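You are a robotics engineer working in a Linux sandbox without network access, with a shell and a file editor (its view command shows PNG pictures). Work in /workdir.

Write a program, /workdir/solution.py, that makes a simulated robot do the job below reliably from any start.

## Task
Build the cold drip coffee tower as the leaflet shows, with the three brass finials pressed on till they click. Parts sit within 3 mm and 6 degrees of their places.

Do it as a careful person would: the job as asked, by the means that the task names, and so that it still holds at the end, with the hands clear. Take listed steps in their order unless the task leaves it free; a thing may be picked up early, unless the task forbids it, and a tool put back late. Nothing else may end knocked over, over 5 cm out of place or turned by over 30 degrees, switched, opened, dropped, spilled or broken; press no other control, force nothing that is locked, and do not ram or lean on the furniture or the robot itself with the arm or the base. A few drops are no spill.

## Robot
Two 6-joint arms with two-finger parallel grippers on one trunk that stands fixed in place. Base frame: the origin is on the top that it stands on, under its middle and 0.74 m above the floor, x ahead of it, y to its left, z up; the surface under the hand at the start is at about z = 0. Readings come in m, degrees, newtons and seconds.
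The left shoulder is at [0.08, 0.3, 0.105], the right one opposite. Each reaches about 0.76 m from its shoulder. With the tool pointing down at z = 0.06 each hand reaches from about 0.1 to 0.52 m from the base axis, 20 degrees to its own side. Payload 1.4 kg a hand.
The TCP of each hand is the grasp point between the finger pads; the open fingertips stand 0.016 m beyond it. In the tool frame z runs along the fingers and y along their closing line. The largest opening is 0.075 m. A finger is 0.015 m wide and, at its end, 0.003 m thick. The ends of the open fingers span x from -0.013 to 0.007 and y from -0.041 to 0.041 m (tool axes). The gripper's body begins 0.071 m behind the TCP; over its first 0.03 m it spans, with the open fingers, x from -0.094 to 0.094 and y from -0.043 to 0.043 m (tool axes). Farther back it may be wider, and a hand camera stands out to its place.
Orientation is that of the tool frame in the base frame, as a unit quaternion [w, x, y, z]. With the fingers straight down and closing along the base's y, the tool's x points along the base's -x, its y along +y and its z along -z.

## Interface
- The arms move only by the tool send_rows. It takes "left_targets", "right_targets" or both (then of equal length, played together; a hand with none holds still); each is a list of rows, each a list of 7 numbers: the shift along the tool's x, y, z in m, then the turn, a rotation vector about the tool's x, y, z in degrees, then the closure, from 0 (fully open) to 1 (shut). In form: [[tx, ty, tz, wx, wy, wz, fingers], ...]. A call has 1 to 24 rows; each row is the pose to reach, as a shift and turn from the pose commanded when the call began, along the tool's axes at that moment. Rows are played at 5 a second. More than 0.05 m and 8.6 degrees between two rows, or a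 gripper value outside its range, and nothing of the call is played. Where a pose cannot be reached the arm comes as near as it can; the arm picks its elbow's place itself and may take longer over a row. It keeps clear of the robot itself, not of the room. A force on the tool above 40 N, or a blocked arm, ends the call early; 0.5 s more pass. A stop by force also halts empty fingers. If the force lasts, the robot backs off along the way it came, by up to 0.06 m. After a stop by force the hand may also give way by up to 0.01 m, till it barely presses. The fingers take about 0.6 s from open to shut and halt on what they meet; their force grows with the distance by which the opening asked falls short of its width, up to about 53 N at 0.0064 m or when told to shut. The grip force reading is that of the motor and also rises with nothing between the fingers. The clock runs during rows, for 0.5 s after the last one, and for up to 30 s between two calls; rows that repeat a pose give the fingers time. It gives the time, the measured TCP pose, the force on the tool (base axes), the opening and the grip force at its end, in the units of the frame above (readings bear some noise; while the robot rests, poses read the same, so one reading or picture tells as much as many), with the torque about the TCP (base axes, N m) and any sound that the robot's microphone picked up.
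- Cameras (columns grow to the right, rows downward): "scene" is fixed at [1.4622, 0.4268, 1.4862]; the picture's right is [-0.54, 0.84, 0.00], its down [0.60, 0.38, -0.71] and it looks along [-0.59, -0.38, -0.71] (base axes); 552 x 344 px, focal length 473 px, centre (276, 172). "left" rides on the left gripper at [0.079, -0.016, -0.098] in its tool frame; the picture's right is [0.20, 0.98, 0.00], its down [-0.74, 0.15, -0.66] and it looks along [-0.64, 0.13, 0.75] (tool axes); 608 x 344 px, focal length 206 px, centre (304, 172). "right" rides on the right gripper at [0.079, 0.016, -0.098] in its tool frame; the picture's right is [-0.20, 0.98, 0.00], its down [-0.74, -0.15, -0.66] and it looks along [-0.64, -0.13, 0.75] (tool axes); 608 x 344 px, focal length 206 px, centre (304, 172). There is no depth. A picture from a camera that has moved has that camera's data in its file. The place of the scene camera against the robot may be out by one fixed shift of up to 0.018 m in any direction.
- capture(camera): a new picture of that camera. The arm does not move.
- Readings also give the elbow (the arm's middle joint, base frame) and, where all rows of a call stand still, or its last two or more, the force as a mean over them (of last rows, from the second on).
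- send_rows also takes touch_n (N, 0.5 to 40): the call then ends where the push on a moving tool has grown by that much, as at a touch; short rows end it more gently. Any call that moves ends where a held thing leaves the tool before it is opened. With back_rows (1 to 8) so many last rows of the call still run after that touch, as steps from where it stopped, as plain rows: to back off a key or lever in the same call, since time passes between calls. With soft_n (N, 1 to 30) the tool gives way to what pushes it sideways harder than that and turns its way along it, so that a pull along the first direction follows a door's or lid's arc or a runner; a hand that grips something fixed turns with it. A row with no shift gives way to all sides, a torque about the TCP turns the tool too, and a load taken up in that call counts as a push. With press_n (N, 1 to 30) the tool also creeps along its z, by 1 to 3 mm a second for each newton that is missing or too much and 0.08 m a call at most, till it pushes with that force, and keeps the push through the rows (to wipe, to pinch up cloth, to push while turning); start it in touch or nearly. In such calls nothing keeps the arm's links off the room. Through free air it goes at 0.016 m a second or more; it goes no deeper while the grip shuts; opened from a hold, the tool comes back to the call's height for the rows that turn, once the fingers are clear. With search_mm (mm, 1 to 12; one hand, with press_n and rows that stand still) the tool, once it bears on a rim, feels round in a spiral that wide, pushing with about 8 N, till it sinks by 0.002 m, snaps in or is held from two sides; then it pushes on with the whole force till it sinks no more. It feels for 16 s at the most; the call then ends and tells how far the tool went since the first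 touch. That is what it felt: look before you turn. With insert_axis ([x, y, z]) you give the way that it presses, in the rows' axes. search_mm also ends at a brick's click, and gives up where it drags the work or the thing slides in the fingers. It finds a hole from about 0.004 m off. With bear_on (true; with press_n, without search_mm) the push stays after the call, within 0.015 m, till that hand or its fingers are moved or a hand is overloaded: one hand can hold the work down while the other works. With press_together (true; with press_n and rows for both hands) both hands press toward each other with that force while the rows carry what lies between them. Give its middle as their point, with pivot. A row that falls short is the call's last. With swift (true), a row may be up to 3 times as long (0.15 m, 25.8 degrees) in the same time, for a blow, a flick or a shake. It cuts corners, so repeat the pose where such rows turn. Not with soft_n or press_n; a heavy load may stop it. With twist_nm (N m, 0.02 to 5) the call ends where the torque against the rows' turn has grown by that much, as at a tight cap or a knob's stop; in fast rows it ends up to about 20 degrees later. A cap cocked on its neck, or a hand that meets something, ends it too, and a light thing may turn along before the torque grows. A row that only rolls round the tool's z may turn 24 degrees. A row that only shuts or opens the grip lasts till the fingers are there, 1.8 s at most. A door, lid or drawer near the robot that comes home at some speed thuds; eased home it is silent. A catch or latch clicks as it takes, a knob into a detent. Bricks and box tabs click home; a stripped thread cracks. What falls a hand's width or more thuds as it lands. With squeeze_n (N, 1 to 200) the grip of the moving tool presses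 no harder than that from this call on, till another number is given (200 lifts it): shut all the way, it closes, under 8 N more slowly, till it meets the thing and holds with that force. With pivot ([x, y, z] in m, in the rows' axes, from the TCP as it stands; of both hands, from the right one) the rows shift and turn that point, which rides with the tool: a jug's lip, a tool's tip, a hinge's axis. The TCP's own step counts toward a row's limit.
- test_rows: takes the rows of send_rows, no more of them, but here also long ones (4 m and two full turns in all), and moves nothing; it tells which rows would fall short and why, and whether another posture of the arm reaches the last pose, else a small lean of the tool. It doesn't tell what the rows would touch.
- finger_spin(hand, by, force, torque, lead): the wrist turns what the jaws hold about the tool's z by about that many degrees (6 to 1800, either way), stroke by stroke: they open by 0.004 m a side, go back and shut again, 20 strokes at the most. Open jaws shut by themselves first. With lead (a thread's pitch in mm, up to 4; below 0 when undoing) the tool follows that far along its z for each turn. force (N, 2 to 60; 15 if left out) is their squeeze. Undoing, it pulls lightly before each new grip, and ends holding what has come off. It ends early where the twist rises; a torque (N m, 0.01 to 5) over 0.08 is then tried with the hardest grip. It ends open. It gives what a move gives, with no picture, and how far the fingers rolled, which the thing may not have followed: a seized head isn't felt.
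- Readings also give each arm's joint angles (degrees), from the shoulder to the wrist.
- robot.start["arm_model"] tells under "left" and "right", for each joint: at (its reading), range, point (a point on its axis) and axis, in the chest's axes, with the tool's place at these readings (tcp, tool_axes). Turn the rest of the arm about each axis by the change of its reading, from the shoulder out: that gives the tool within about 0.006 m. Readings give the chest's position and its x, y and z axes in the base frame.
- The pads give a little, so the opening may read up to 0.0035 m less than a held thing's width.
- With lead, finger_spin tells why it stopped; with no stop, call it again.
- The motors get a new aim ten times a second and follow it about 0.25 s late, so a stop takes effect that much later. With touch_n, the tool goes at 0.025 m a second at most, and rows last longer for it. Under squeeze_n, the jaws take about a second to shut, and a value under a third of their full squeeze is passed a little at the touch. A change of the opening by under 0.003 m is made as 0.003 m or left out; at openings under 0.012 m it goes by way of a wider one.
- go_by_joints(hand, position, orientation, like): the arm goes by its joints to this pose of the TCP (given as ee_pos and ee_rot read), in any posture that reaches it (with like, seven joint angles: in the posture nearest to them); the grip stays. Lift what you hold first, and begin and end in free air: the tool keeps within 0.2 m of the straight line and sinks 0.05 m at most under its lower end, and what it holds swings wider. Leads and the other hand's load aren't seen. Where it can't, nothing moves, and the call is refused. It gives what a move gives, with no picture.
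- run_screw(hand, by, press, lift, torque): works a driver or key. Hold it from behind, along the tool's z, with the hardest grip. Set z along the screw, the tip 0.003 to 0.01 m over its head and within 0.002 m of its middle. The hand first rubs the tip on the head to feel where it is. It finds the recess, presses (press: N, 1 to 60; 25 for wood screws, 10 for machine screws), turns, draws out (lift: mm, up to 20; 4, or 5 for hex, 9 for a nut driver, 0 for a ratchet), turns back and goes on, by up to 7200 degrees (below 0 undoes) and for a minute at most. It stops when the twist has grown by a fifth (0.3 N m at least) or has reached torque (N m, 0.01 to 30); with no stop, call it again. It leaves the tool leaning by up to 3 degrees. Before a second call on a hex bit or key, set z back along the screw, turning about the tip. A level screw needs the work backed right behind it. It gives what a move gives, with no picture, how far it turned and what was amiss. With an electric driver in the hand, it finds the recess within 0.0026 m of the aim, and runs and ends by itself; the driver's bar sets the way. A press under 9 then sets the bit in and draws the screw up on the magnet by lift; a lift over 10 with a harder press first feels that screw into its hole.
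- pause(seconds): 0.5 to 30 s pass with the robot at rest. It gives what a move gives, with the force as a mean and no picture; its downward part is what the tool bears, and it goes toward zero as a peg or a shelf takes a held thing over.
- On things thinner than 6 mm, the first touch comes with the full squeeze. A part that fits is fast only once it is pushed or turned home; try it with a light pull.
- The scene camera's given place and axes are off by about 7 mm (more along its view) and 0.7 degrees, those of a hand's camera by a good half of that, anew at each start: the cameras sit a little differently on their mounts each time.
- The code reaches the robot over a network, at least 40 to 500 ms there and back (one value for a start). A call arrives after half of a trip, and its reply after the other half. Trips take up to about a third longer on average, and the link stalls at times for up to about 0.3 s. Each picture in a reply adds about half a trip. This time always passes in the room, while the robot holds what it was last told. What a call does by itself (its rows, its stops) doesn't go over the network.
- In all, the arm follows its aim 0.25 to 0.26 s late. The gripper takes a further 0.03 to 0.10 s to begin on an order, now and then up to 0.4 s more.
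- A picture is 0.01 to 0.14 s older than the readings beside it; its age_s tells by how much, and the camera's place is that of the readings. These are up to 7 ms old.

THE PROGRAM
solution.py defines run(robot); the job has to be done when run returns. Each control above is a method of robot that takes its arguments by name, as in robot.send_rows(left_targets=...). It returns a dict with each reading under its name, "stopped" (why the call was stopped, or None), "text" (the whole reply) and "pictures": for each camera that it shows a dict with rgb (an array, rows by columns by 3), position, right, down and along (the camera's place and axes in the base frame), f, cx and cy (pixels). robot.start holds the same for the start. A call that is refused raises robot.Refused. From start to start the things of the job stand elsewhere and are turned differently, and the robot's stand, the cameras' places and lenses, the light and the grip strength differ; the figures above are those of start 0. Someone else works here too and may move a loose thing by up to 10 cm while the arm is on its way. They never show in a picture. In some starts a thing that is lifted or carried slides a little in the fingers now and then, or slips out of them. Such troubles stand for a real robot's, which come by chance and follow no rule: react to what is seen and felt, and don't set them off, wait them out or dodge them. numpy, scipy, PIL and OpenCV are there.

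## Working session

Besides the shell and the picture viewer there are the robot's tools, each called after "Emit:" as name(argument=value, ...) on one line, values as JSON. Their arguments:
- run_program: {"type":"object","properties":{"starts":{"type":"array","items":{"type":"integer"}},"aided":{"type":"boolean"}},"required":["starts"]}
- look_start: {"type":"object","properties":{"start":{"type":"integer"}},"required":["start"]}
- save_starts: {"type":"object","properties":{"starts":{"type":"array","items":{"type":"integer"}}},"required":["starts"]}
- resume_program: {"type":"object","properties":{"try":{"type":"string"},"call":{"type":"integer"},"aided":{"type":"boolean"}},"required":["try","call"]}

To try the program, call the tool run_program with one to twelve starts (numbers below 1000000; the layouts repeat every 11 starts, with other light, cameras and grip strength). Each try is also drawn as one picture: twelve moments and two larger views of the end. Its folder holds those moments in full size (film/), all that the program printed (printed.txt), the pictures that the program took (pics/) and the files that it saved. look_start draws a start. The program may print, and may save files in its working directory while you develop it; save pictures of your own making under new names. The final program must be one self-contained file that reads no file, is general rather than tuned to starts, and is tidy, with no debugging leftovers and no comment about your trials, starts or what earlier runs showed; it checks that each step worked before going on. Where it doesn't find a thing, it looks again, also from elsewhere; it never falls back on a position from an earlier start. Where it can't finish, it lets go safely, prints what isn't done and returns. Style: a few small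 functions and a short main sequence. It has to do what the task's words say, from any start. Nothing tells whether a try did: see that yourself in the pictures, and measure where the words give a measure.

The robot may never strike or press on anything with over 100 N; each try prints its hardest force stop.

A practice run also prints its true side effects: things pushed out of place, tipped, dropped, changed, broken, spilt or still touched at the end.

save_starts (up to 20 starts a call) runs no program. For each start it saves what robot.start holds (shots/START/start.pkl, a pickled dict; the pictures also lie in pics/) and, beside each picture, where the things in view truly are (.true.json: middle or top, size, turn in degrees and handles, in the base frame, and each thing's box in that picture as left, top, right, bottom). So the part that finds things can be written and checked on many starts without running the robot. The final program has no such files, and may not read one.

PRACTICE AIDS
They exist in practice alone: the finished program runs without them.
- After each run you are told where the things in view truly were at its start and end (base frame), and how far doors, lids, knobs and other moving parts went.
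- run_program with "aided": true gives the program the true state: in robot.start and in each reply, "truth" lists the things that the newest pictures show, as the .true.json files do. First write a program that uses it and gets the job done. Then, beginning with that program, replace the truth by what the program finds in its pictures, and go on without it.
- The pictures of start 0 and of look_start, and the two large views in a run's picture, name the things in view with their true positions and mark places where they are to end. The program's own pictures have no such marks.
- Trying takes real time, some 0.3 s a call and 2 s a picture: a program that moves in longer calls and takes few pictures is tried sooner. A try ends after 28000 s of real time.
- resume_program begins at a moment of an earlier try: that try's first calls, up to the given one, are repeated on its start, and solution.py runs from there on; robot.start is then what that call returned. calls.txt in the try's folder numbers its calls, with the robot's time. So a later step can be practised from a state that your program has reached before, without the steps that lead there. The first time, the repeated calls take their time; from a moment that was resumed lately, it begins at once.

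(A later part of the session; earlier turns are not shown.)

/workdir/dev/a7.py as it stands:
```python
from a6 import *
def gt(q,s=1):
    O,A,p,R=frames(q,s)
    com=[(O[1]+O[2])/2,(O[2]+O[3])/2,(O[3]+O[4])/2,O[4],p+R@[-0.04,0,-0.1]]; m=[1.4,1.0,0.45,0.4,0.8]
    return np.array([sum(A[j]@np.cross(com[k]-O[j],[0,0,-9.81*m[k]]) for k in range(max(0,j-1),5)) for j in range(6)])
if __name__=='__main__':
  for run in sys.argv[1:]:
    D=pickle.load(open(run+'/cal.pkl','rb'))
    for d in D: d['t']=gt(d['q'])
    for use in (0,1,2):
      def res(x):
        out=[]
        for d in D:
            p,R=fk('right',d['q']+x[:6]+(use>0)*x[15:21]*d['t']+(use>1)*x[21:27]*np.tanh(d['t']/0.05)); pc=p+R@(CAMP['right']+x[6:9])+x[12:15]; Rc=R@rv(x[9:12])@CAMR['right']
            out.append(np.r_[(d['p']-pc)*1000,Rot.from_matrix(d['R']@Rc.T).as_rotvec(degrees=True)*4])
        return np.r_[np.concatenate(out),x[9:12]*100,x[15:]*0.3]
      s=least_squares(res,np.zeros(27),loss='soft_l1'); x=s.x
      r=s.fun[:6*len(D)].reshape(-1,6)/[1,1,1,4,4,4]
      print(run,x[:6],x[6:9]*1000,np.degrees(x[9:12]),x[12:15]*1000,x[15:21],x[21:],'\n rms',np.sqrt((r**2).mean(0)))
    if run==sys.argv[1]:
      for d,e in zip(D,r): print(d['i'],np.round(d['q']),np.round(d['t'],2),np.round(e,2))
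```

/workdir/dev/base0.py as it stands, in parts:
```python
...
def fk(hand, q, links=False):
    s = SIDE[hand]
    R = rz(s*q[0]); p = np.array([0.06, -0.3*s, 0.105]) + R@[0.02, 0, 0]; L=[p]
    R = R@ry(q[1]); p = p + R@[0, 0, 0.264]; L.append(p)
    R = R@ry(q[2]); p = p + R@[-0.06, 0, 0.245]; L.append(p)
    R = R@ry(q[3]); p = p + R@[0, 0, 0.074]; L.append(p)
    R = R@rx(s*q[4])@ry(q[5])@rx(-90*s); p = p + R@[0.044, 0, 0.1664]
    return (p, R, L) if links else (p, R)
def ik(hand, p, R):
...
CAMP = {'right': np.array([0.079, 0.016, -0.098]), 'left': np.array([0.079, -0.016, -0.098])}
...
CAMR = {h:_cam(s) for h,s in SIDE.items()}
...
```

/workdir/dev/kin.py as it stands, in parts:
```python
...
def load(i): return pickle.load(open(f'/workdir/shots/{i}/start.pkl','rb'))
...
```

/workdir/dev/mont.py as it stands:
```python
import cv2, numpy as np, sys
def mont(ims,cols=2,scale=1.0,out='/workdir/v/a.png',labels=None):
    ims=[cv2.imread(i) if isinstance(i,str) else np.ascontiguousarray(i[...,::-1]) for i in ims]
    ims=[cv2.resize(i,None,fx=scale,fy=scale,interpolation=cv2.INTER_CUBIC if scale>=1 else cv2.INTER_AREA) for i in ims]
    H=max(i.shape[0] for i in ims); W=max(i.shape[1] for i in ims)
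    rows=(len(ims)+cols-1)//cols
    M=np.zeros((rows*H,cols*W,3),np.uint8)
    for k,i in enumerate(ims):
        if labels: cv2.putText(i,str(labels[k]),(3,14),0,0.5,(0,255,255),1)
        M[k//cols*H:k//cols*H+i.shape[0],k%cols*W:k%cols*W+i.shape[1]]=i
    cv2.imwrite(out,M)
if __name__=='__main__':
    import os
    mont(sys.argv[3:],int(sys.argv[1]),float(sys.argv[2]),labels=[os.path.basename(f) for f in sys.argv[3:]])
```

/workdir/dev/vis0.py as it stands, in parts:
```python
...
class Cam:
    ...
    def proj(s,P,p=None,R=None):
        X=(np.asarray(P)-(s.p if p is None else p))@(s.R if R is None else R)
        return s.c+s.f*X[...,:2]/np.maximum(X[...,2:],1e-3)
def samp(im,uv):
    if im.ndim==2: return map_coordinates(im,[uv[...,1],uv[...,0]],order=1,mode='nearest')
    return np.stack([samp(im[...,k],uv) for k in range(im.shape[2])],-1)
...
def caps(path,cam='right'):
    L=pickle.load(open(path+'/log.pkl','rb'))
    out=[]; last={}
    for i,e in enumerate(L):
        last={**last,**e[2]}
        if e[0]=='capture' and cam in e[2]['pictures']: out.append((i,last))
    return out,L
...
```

View /workdir/v/a.png

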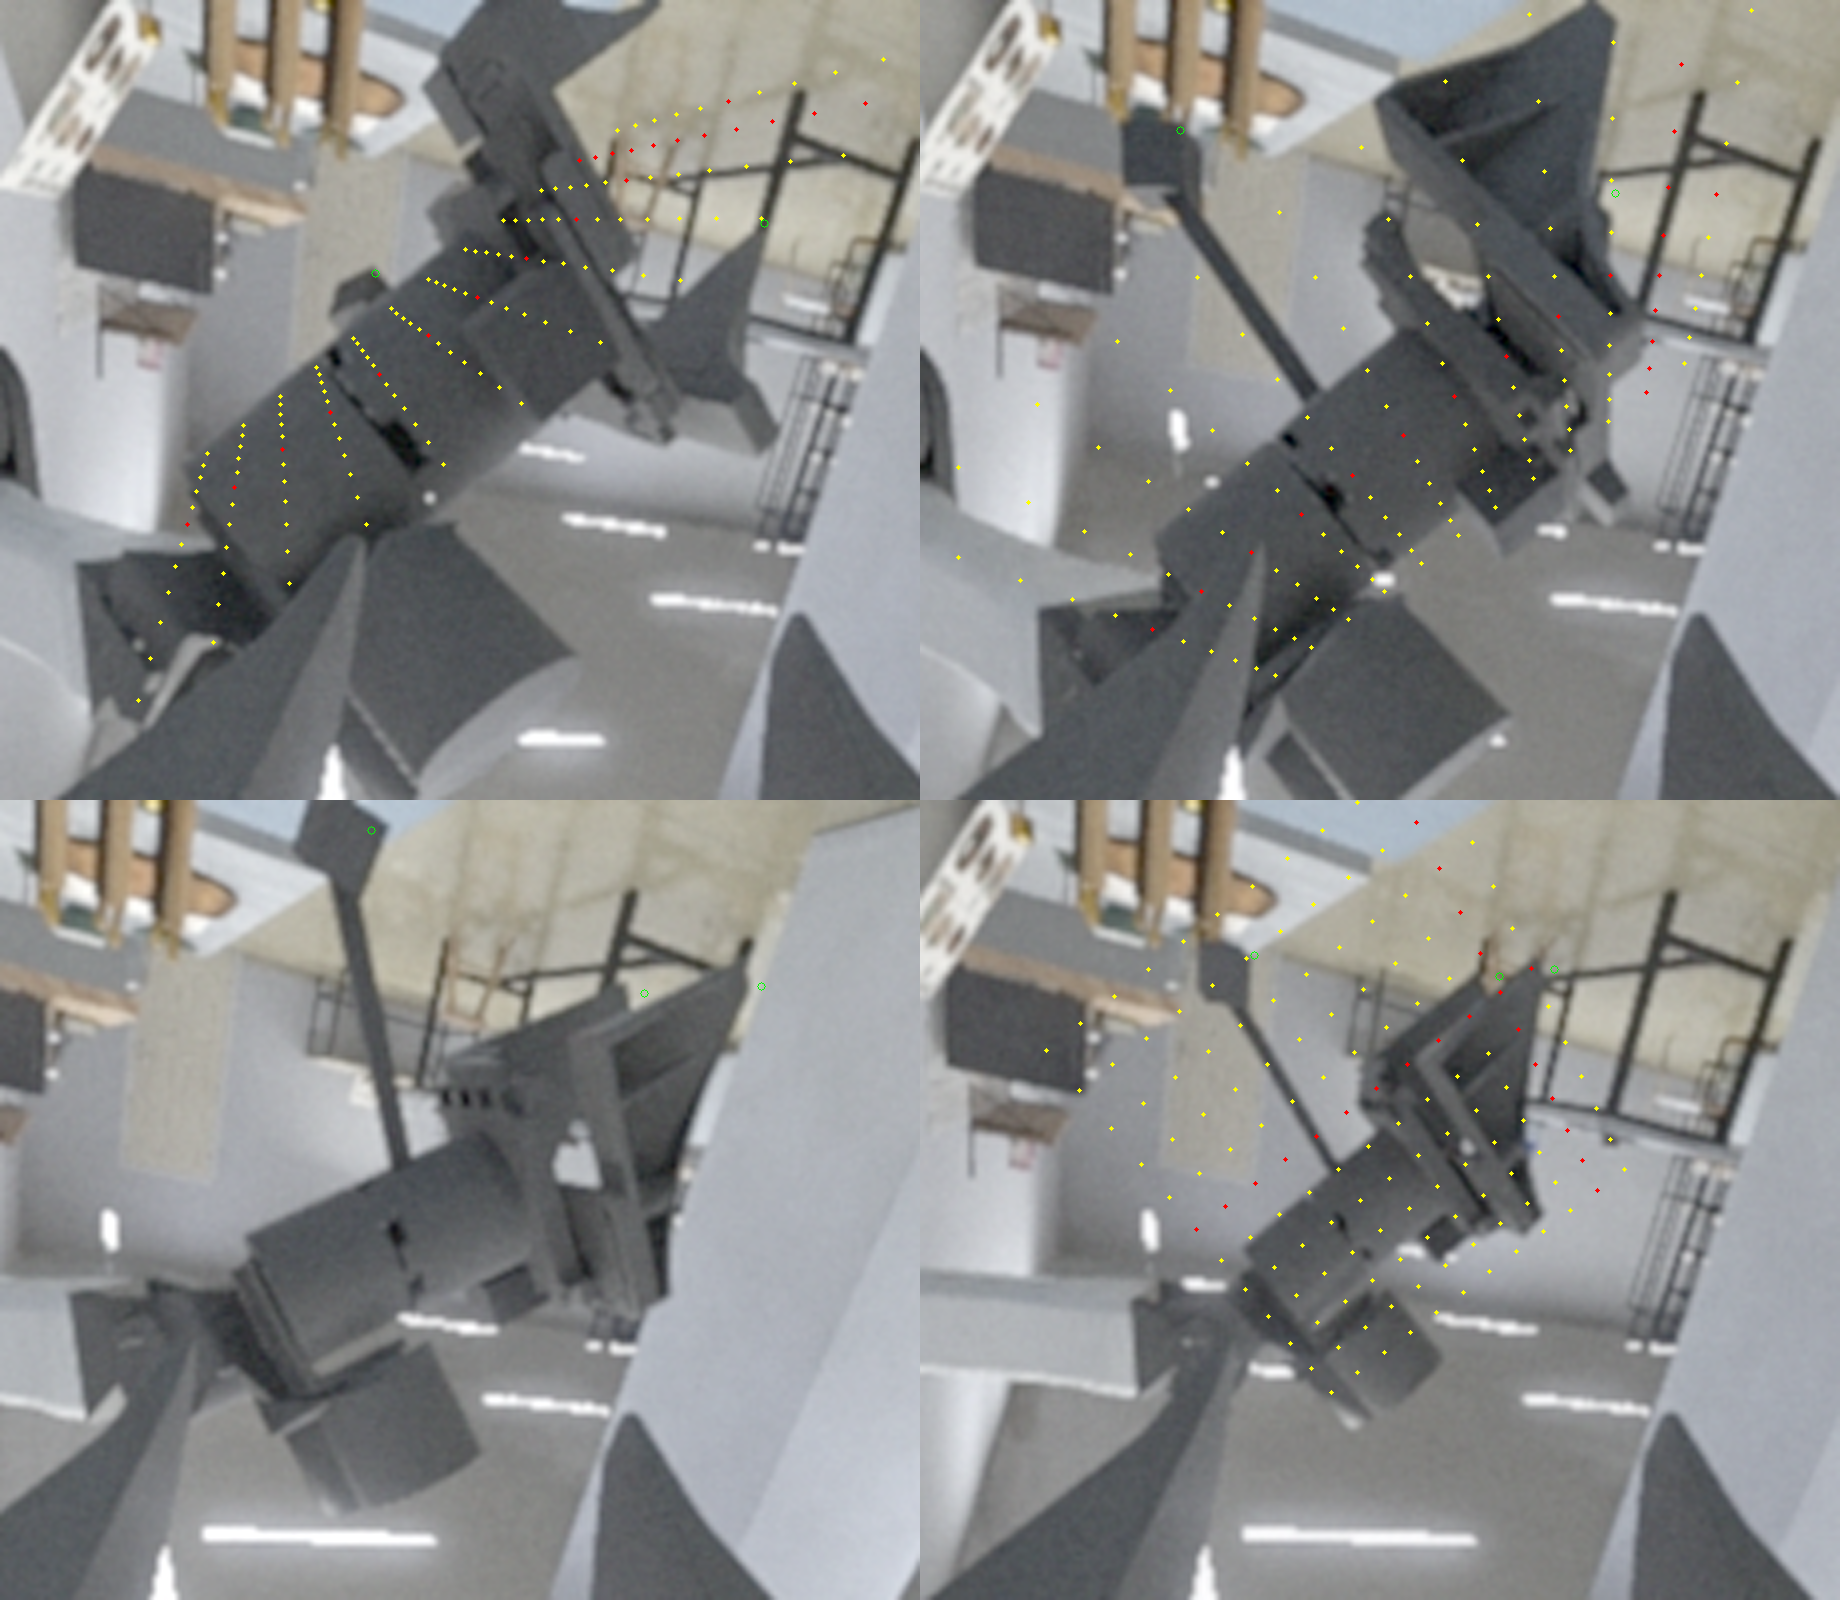

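```bash
cd /workdir && cat > dev/a12.py <<'E'
import os; os.chdir("/workdir")
from vis0 import *
from mont import mont
C,L=caps('runs/005_start0','right')
ims=[]
def gam(im): return (255*(im/255.)**0.5).astype(np.uint8)
for i,r in C[-4:]:
    c=Cam(L[i][2]['pictures']['right']); print(r['right_opening'],c.f)
    im=cv2.resize(gam(c.rgb)[120:330,160:490],None,fx=3,fy=3,interpolation=cv2.INTER_CUBIC).copy()
    ims.append(im)
mont(ims,2)
print(pickle.load(open('runs/005_start0/cal.pkl','rb'))[0].keys())
c=Cam(L[C[-1][0]][2]['pictures']['right']); r=C[-1][1]
p=np.array(r['right_ee_pos']); R=Rot.from_quat(r['right_ee_rot'],scalar_first=True).as_matrix()
print((c.p-p)@R, R.T@c.R, CAMR['right'])
E
cd dev && python3 a12.py; cat a4.py
```

```text
0.0529 206.2
0.03 206.2
0.0 206.2
0.075 206.2
dict_keys(['i', 'q', 'p', 'R', 'p0', 'R0', 'cov', 'tp', 'tR'])
[ 0.0778  0.0168 -0.0983] [[-0.2022 -0.7373 -0.6446]
 [ 0.9793 -0.1514 -0.1341]
 [ 0.0013 -0.6584  0.7526]] [[-0.2    -0.7391 -0.6432]
 [ 0.9798 -0.1508 -0.1313]
 [ 0.     -0.6565  0.7543]]
from vis0 import *
import sys
run=sys.argv[1]
C,L=caps(run)
PL=[]
for t in things(L[0][2]):
    if 'tower' in t['name']:
        R=rz(t['yaw']+90); c=np.array(t['centre'])+R@[-0.0167,0,0]
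        PL.append([np.array([c[0],c[1],t['yaw']+90]),0 if 'base' in t['name'] else 1,t['size'][2]])
G=np.array([0.068,0.028,0.021])
def jac(f,x,e=1e-6):
    r=f(x); return r,np.stack([(f(x+e*d)-r)/e for d in np.eye(len(x))],1)
cams=[]
for i,r in C:
    c=Cam(r['pictures']['right']); c.r=r; c.i=i; c.p0=c.p.copy(); c.R0=c.R.copy(); x=np.zeros(6)
    for k in (25,25,16,10,6,4,3):
        M=[measure_plate(c,p,G[0],G[1+ty],h,k) for p,ty,h in PL]
        P=np.concatenate([plate_sil(pp,G[0],G[1+ty],h,c.p)[0][m[0]] for (pp,ty,h),m in zip(PL,M)]); e=np.concatenate([m[1][m[0]] for m in M]); n=np.concatenate([m[2][m[0]] for m in M])
        def res(x): return ((c.proj(P,c.p0+x[:3],rv(x[3:])@c.R0)-e)*n).sum(1)
        for it in range(4):
            rs,J=jac(res,x); w=1/(1+(rs/max(0.5,k/4))**2); pr=1/np.r_[[0.01]*3,[0.07]*3]**2
            x=x-np.linalg.solve(J.T@(J*w[:,None])+np.diag(pr),J.T@(w*rs)+pr*x)
        c.p=c.p0+x[:3]; c.R=rv(x[3:])@c.R0
    if len(rs)>55 and np.median(abs(rs))<0.5: cams.append(c)
print(len(cams),len(C))
P0=np.array([p[0] for p in PL]); g=np.zeros(17)
for it in range(6):
    if it<2: M=[[measure_plate(c,p,G[0],G[1+ty],h,2) for p,ty,h in PL] for c in cams]
    pr=1/np.r_[0.003,0.003,0.003,0.05,0.05,np.tile([0.0002,0.0002,0.005],3),1,3,3]**2*0.04
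    H=np.diag(pr); b=pr*g; keep=[]; al=[]
    for j,c in enumerate(cams):
        def res(x):
            gg=G+x[:3]; pl=P0+x[5:14].reshape(3,3)*[1,1,57.3]; out=[]
            for pp,(_,ty,h),(ok,e,n) in zip(pl,PL,M[j]):
                uv=c.proj(plate_sil(pp,gg[0],gg[1+ty],h,c.p)[0][ok],c.p+x[17:20],rv(x[20:])@c.R)-c.c
                uv=c.c+x[15:17]+uv*(1+x[3]+x[4]*(uv**2).sum(1,keepdims=True)/c.f**2)
                out.append(((uv-e[ok])*n[ok]).sum(1)+x[14])
            return np.concatenate(out)
        rs,J=jac(res,np.r_[g,np.zeros(6)]); w=1/(1+(rs/0.4)**2); A=J.T@(J*w[:,None]); bb=J.T@(w*rs)
        Di=np.linalg.inv(A[17:,17:]+np.eye(6)*1e-3); H+=A[:17,:17]-A[:17,17:]@Di@A[17:,:17]; b+=bb[:17]-A[:17,17:]@Di@bb[17:]; keep.append((Di,A[17:,:17],bb[17:])); al.append(rs); c.cov=Di*0.04
    dg=-np.linalg.solve(H,b); g+=dg
    for c,(Di,B,bb) in zip(cams,keep):
        d=-Di@(bb+B@dg); c.p=c.p+d[:3]; c.R=rv(d[3:])@c.R
    print(G+g[:3],'f,k1',g[3:5],'bias',g[14],'c',g[15:],np.median(abs(np.concatenate(al))))
print(g[5:14])
D=[dict(i=c.i,q=np.array(c.r['right_joint angles'])[[0,1,3,4,5,6]],p=c.p,R=c.R,p0=c.p0,R0=c.R0,cov=c.cov,tp=np.array(c.r['right_ee_pos']),tR=Rot.from_quat(c.r['right_ee_rot'],scalar_first=True).as_matrix()) for c in cams]
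pickle.dump(D,open(run+'/cal.pkl','wb'))
```

View /workdir/v/a.png

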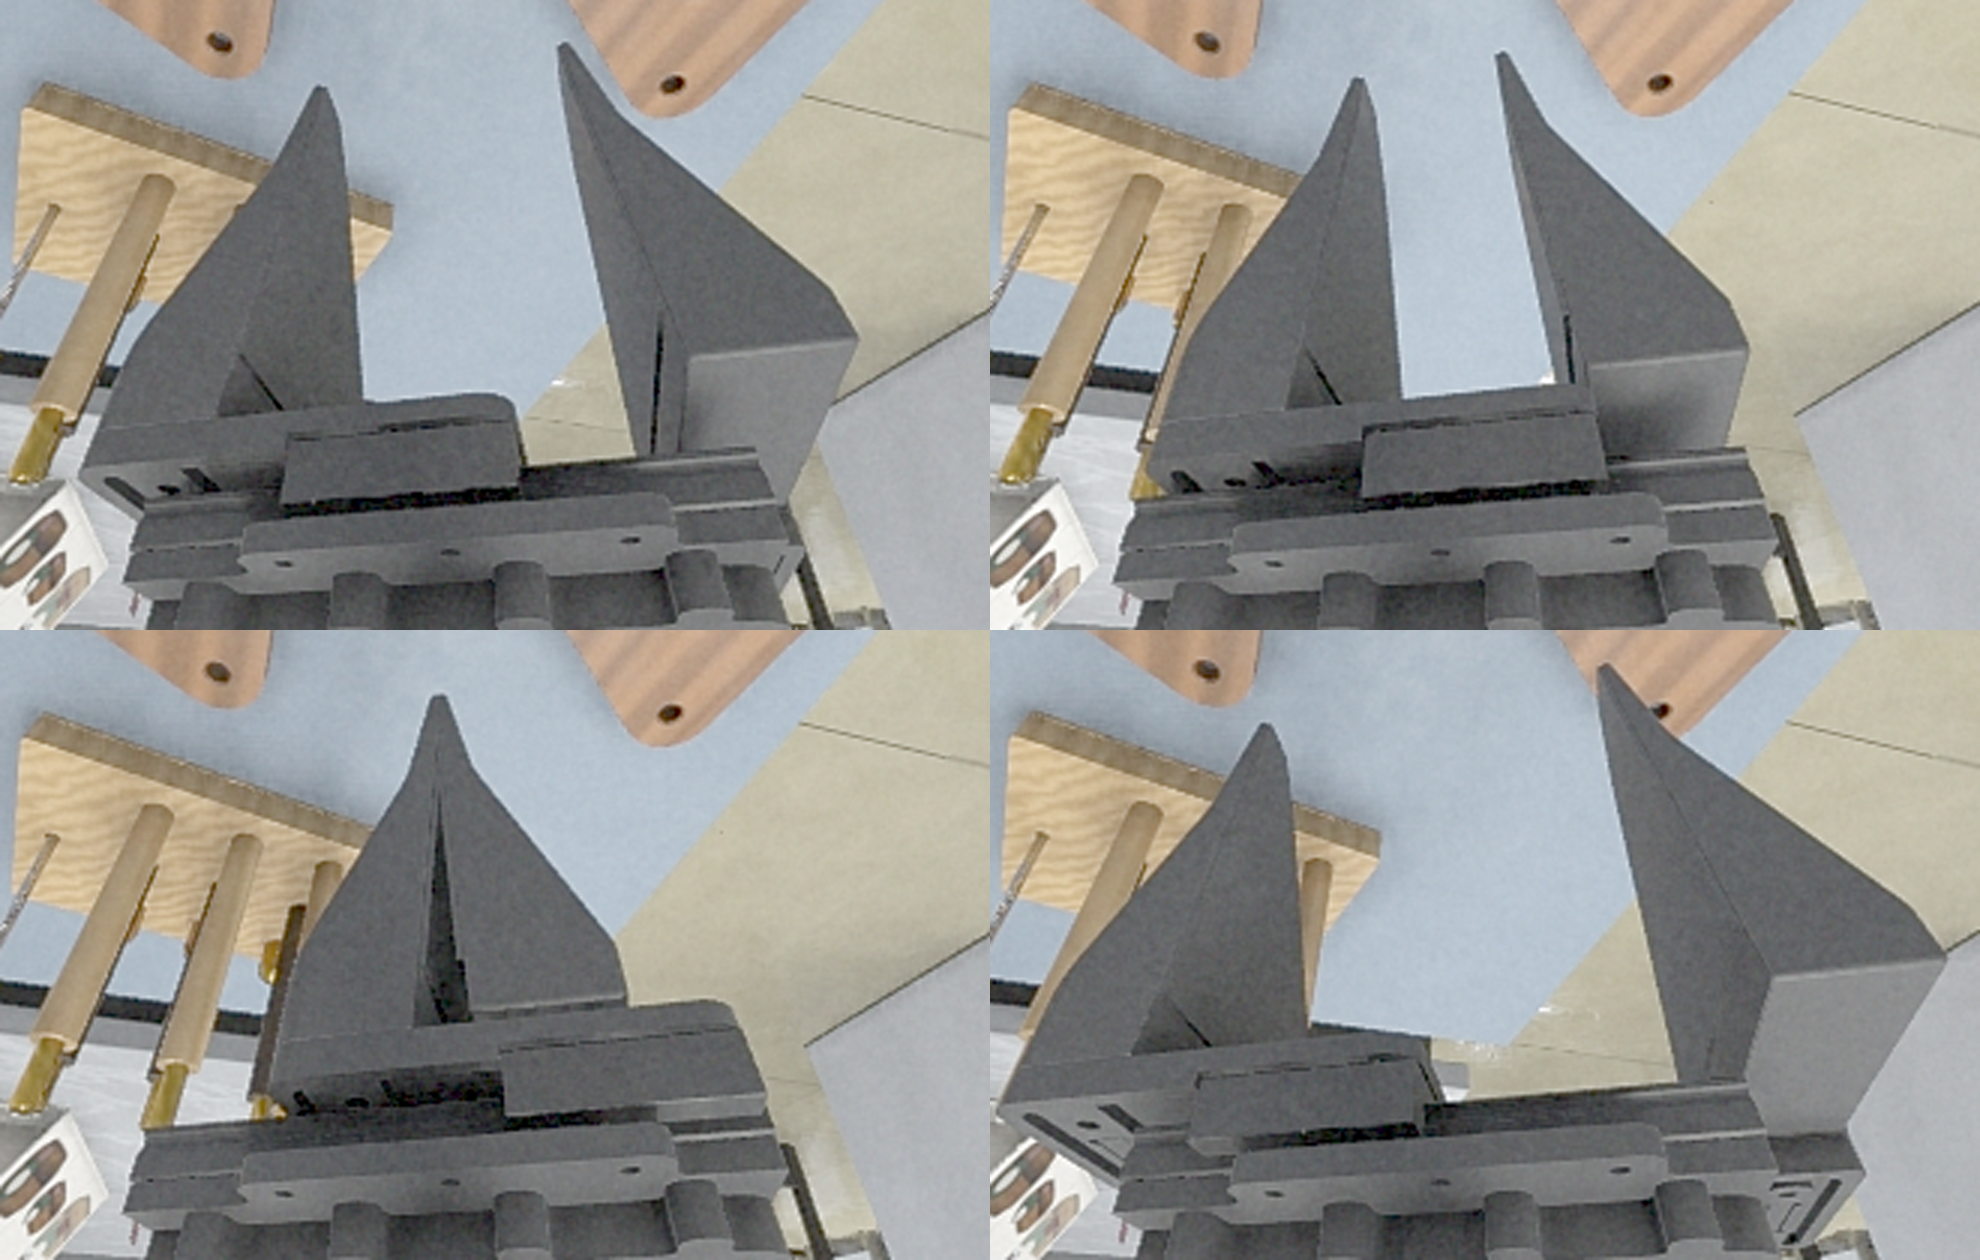

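```bash
cd /workdir && cat > dev/a13.py <<'E'
import os; os.chdir("/workdir")
from a7 import *
for run in ['runs/005_start0','runs/005_start4','runs/005_start8']:
    D=pickle.load(open(run+'/cal.pkl','rb'))
    M=np.array([np.r_[(d['p0']-d['tp'])@d['tR'],Rot.from_matrix(d['tR'].T@d['R0']@CAMR['right'].T).as_rotvec(degrees=True)] for d in D])
    print(run,'given mount',np.median(M,0),M.std(0))
    m=np.median(M,0); Rm=rv(np.radians(m[3:]))@CAMR['right']
    for d in D:
        R=d['R0']@Rm.T; d['q2']=ik('right',d['p0']-R@m[:3],R)[0]
    print('q2-q',np.std([d['q2']-d['q'] for d in D],0))
    for key in ('q','q2'):
      for d in D: d['t']=gt(d[key])
      def res(x):
        out=[]
        for d in D:
            p,R=fk('right',d[key]+x[:6]+x[15:21]*d['t']+x[21:27]*np.tanh(d['t']/0.05)); pc=p+R@(CAMP['right']+x[6:9])+x[12:15]; Rc=R@rv(x[9:12])@CAMR['right']
            out.append(np.r_[(d['p']-pc)*1000,Rot.from_matrix(d['R']@Rc.T).as_rotvec(degrees=True)*4])
        return np.r_[np.concatenate(out),x[9:12]*100,x[15:]*0.3]
      s=least_squares(res,np.zeros(27),loss='soft_l1'); x=s.x
      r=s.fun[:6*len(D)].reshape(-1,6)/[1,1,1,4,4,4]
      print(key,x[:6],x[6:9]*1000,np.degrees(x[9:12]),x[12:15]*1000,x[15:21],x[21:],'\n mad',np.median(abs(r),0)*1.48)
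C,L=caps('runs/008_start0','left')
for i,r in C: print(L[i][2]['pictures']['left']['position'],r['left_ee_pos'],r['left_joint angles'])
E
cd dev && python3 a13.py
```

```text
runs/005_start0 given mount [ 0.0776  0.0159 -0.098   0.0827 -0.0275  0.1345] [0.0004 0.0006 0.0003 0.0576 0.0767 0.0556]
q2-q [0.1688 0.1    0.1133 0.0903 0.0814 0.153 ]
q [ 0.0302 -0.7296  1.9645  3.534  -0.0084  0.316 ] [ 1.6556 -2.2944 -6.451 ] [0.1419 0.0828 0.    ] [15.8834 -0.275  -3.3792] [-0.      0.0179 -0.2459  0.4347 -0.213   0.0069] [ 0.      0.2965 -0.0002  0.1005  0.2119  0.1237] 
 mad [0.6292 0.6668 0.8842 0.1534 0.1306 0.1835]
q2 [ 0.0373 -0.7493  1.5478  3.4067 -0.0591  0.3061] [ 0.6949 -2.6702 -6.5784] [ 0.1967  0.102  -0.    ] [15.165   0.4967 -3.644 ] [ 0.      0.022  -0.1552  0.4529 -0.2127 -0.0072] [-0.      0.275   0.0002  0.1198  0.1822 -0.1571] 
 mad [0.702  0.5435 0.9472 0.1653 0.0953 0.1918]
runs/005_start4 given mount [ 0.0789  0.0153 -0.0985 -0.03    0.0681  0.194 ] [0.0005 0.0004 0.0004 0.0748 0.0551 0.0809]
q2-q [0.1697 0.1054 0.0931 0.0638 0.0726 0.1711]
q [-0.2313 -0.4504  2.2651  1.5608 -0.583   1.1134] [ 0.1609 -3.6977 -4.8127] [ 0.3629 -0.0013  0.    ] [ 8.6792  0.7655 -3.0344] [ 0.      0.0244 -0.2136 -0.0322 -6.3486 -0.0036] [-0.      0.0697 -0.0003  0.1413  0.7398 -0.063 ] 
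 mad [1.1583 0.8749 1.6814 0.736  0.2326 0.2394]
q2 [-0.2305 -0.439   1.8377  1.5865 -0.5217  1.1298] [ 0.4472 -4.7252 -5.5287] [ 0.3175  0.0624 -0.    ] [ 9.8173  1.1316 -3.8419] [ 0.      0.0156 -0.1393 -0.0909 -6.1366 -0.0014] [ 0.      0.0935 -0.0005  0.1361  0.7111 -0.0132] 
 mad [1.1858 0.9916 2.0242 0.7241 0.2236 0.2387]
runs/005_start8 given mount [ 0.0786  0.0151 -0.0986 -0.0171  0.0146  0.1135] [0.0008 0.0004 0.0003 0.0624 0.055  0.0679]
q2-q [0.1907 0.1139 0.1063 0.0782 0.0643 0.1845]
q [-0.1618 -0.9494  6.0216 -0.3856 -0.5534  0.9559] [-4.6343  0.5225 -4.3325] [0.2649 0.5244 0.0002] [ 5.3383  0.124  -3.1013] [-0.     -0.0239 -0.7114  0.2907  0.3787  0.0499] [ 0.      0.6176  0.0001  0.1673 -0.2272  1.0328] 
 mad [1.8625 2.2269 2.2789 0.3888 0.2424 0.2829]
q2 [-0.1589 -0.8989  5.8146 -0.3362 -0.5374  0.963 ] [-4.6492 -0.7206 -4.9157] [0.2682 0.5036 0.0002] [ 6.4924  1.1931 -3.9604] [-0.     -0.0278 -0.6802  0.2886  0.3256  0.0538] [-0.      0.5581 -0.0008  0.1711 -0.1813  1.1215] 
 mad [1.5525 2.2683 2.2888 0.4326 0.2392 0.2868]
[0.2821 0.2677 0.2489] [0.3294, 0.1601, 0.2988] [-0.9, -17.0, 0.0, 101.5, 53.6, 20.9, -45.9]
[0.2829 0.2674 0.2486] [0.3298, 0.1601, 0.299] [-1.0, -17.1, 0.0, 101.8, 53.0, 20.8, -45.6]
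[0.2835 0.2675 0.2487] [0.3298, 0.1598, 0.2994] [-1.0, -16.8, 0.0, 101.4, 53.6, 20.5, -46.4]
[0.283  0.2676 0.2488] [0.3294, 0.1599, 0.2993] [-1.0, -16.8, 0.0, 101.4, 53.8, 20.6, -46.4]
[0.2826 0.268  0.2493] [0.3288, 0.1601, 0.2997] [-1.0, -16.8, 0.0, 101.2, 54.2, 20.5, -46.7]
[0.2827 0.2679 0.2494] [0.3288, 0.1601, 0.2997] [-1.0, -16.8, 0.0, 101.2, 54.1, 20.5, -46.6]
[0.2827 0.2679 0.2493] [0.3288, 0.1601, 0.2997] [-1.0, -16.8, 0.0, 101.2, 54.1, 20.5, -46.6]
[0.2827 0.2679 0.2493] [0.3288, 0.1601, 0.2997] [-1.0, -16.8, 0.0, 101.2, 54.1, 20.5, -46.6]
[0.2827 0.2679 0.2493] [0.3288, 0.1601, 0.2997] [-1.0, -16.8, 0.0, 101.2, 54.1, 20.5, -46.6]
[0.2827 0.2679 0.2493] [0.3288, 0.1601, 0.2997] [-1.0, -16.8, 0.0, 101.2, 54.1, 20.5, -46.6]
[0.2827 0.268  0.2493] [0.3288, 0.1601, 0.2997] [-1.0, -16.8, 0.0, 101.2, 54.1, 20.5, -46.6]
[0.2826 0.2679 0.2493] [0.3288, 0.1601, 0.2997] [-1.0, -16.8, 0.0, 101.2, 54.1, 20.5, -46.6]
```

```bash
cd /workdir && cat > dev/a14.py <<'E'
import os; os.chdir("/workdir")
from vis0 import *
def tab(pic):
    c=Cam(pic); X,Y=np.meshgrid(np.arange(0.08,0.5,0.01),np.arange(-0.6,0.25,0.01)); P=np.c_[X.ravel(),Y.ravel(),0*X.ravel()]
    uv=c.proj(P); ok=((P-c.p)@c.R[:,2]>0.03)&(uv[:,0]>0)&(uv[:,0]<607)&(uv[:,1]>0)&(uv[:,1]<343)
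    v=samp(c.img,uv[ok]); v=v[(v[:,2]>v[:,0]*1.12)&(v[:,2]>60)]
    return np.median(v,0) if len(v)>30 else np.full(3,np.nan), np.median(c.img[325:340,250:400].reshape(-1,3),0)
for run in ['runs/005_start0','runs/005_start4','runs/005_start8','runs/004_start0']:
    C,L=caps(run); A=np.array([np.r_[tab(r['pictures']['right'])] for i,r in C])
    print(run); print(np.nanpercentile(np.c_[A[:,1],np.log(A[:,0]/A[:,1]),np.log(A[:,2]/A[:,1]),A[:,4]],[0,10,50,90,100],axis=0))
for s in range(11):
    st=pickle.load(open(f'shots/{s}/start.pkl','rb'))
    print(s,[ (np.round(t[0]),np.round(np.log(t[0][[0,2]]/t[0][1]),2)) for t in [tab(st['pictures'][h]) for h in ('right','left')]])
E
cd dev && python3 a14.py
```

```text
runs/005_start0
[[120.3362  -0.1373   0.1022  23.0985]
 [124.9996  -0.1352   0.1045  28.3836]
 [133.9105  -0.1323   0.1083  34.3584]
 [144.1652  -0.1291   0.1144  41.0605]
 [155.4876  -0.1213   0.1176  47.1269]]
runs/005_start4
[[104.7561  -0.0959   0.0969   9.9319]
 [113.7153  -0.0909   0.1017  11.741 ]
 [121.2904  -0.0873   0.1059  14.4913]
 [131.5086  -0.0817   0.1124  18.3964]
 [137.1573  -0.0753   0.1184  24.2696]]
runs/005_start8
[[109.1716  -0.2018   0.17    27.8799]
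 [114.4391  -0.1985   0.1723  31.9051]
 [121.8112  -0.1936   0.1759  40.9409]
 [132.2356  -0.189    0.1809  54.4457]
 [146.8548  -0.1852   0.1893  61.2659]]
runs/004_start0
[[102.5202  -0.1682   0.0258  31.8868]
 [118.0338  -0.1543   0.0885  34.7226]
 [128.5158  -0.1329   0.1093  41.3567]
 [149.0327  -0.1272   0.12    51.1771]
 [165.6717  -0.1163   0.1259  55.6083]]
0 [(array([113., 127., 141.], dtype=float32), array([-0.12,  0.1 ], dtype=float32)), (array([105., 121., 134.], dtype=float32), array([-0.14,  0.11], dtype=float32))]
1 [(array([104., 118., 136.], dtype=float32), array([-0.13,  0.15], dtype=float32)), (array([104., 116., 129.], dtype=float32), array([-0.11,  0.11], dtype=float32))]
2 [(array([104., 119., 135.], dtype=float32), array([-0.13,  0.12], dtype=float32)), (array([ 76.,  95., 107.], dtype=float32), array([-0.22,  0.11], dtype=float32))]
3 [(array([ 94., 113., 133.], dtype=float32), array([-0.19,  0.16], dtype=float32)), (array([ 83., 100., 109.], dtype=float32), array([-0.18,  0.09], dtype=float32))]
4 [(array([113., 122., 136.], dtype=float32), array([-0.08,  0.1 ], dtype=float32)), (array([ 94., 110., 121.], dtype=float32), array([-0.16,  0.1 ], dtype=float32))]
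5 [(array([110., 124., 142.], dtype=float32), array([-0.13,  0.14], dtype=float32)), (array([117., 133., 153.], dtype=float32), array([-0.13,  0.14], dtype=float32))]
6 [(array([128., 149., 177.], dtype=float32), array([-0.15,  0.17], dtype=float32)), (array([108., 126., 144.], dtype=float32), array([-0.15,  0.14], dtype=float32))]
7 [(array([106., 121., 136.], dtype=float32), array([-0.14,  0.11], dtype=float32)), (array([ 97., 106., 117.], dtype=float32), array([-0.09,  0.1 ], dtype=float32))]
8 [(array([ 98., 118., 141.], dtype=float32), array([-0.19,  0.18], dtype=float32)), (array([ 97., 117., 139.], dtype=float32), array([-0.19,  0.17], dtype=float32))]
9 [(array([105., 120., 141.], dtype=float32), array([-0.14,  0.16], dtype=float32)), (array([ 97., 111., 130.], dtype=float32), array([-0.14,  0.16], dtype=float32))]
10 [(array([101., 117., 138.], dtype=float32), array([-0.15,  0.17], dtype=float32)), (array([ 92., 107., 126.], dtype=float32), array([-0.15,  0.16], dtype=float32))]
```

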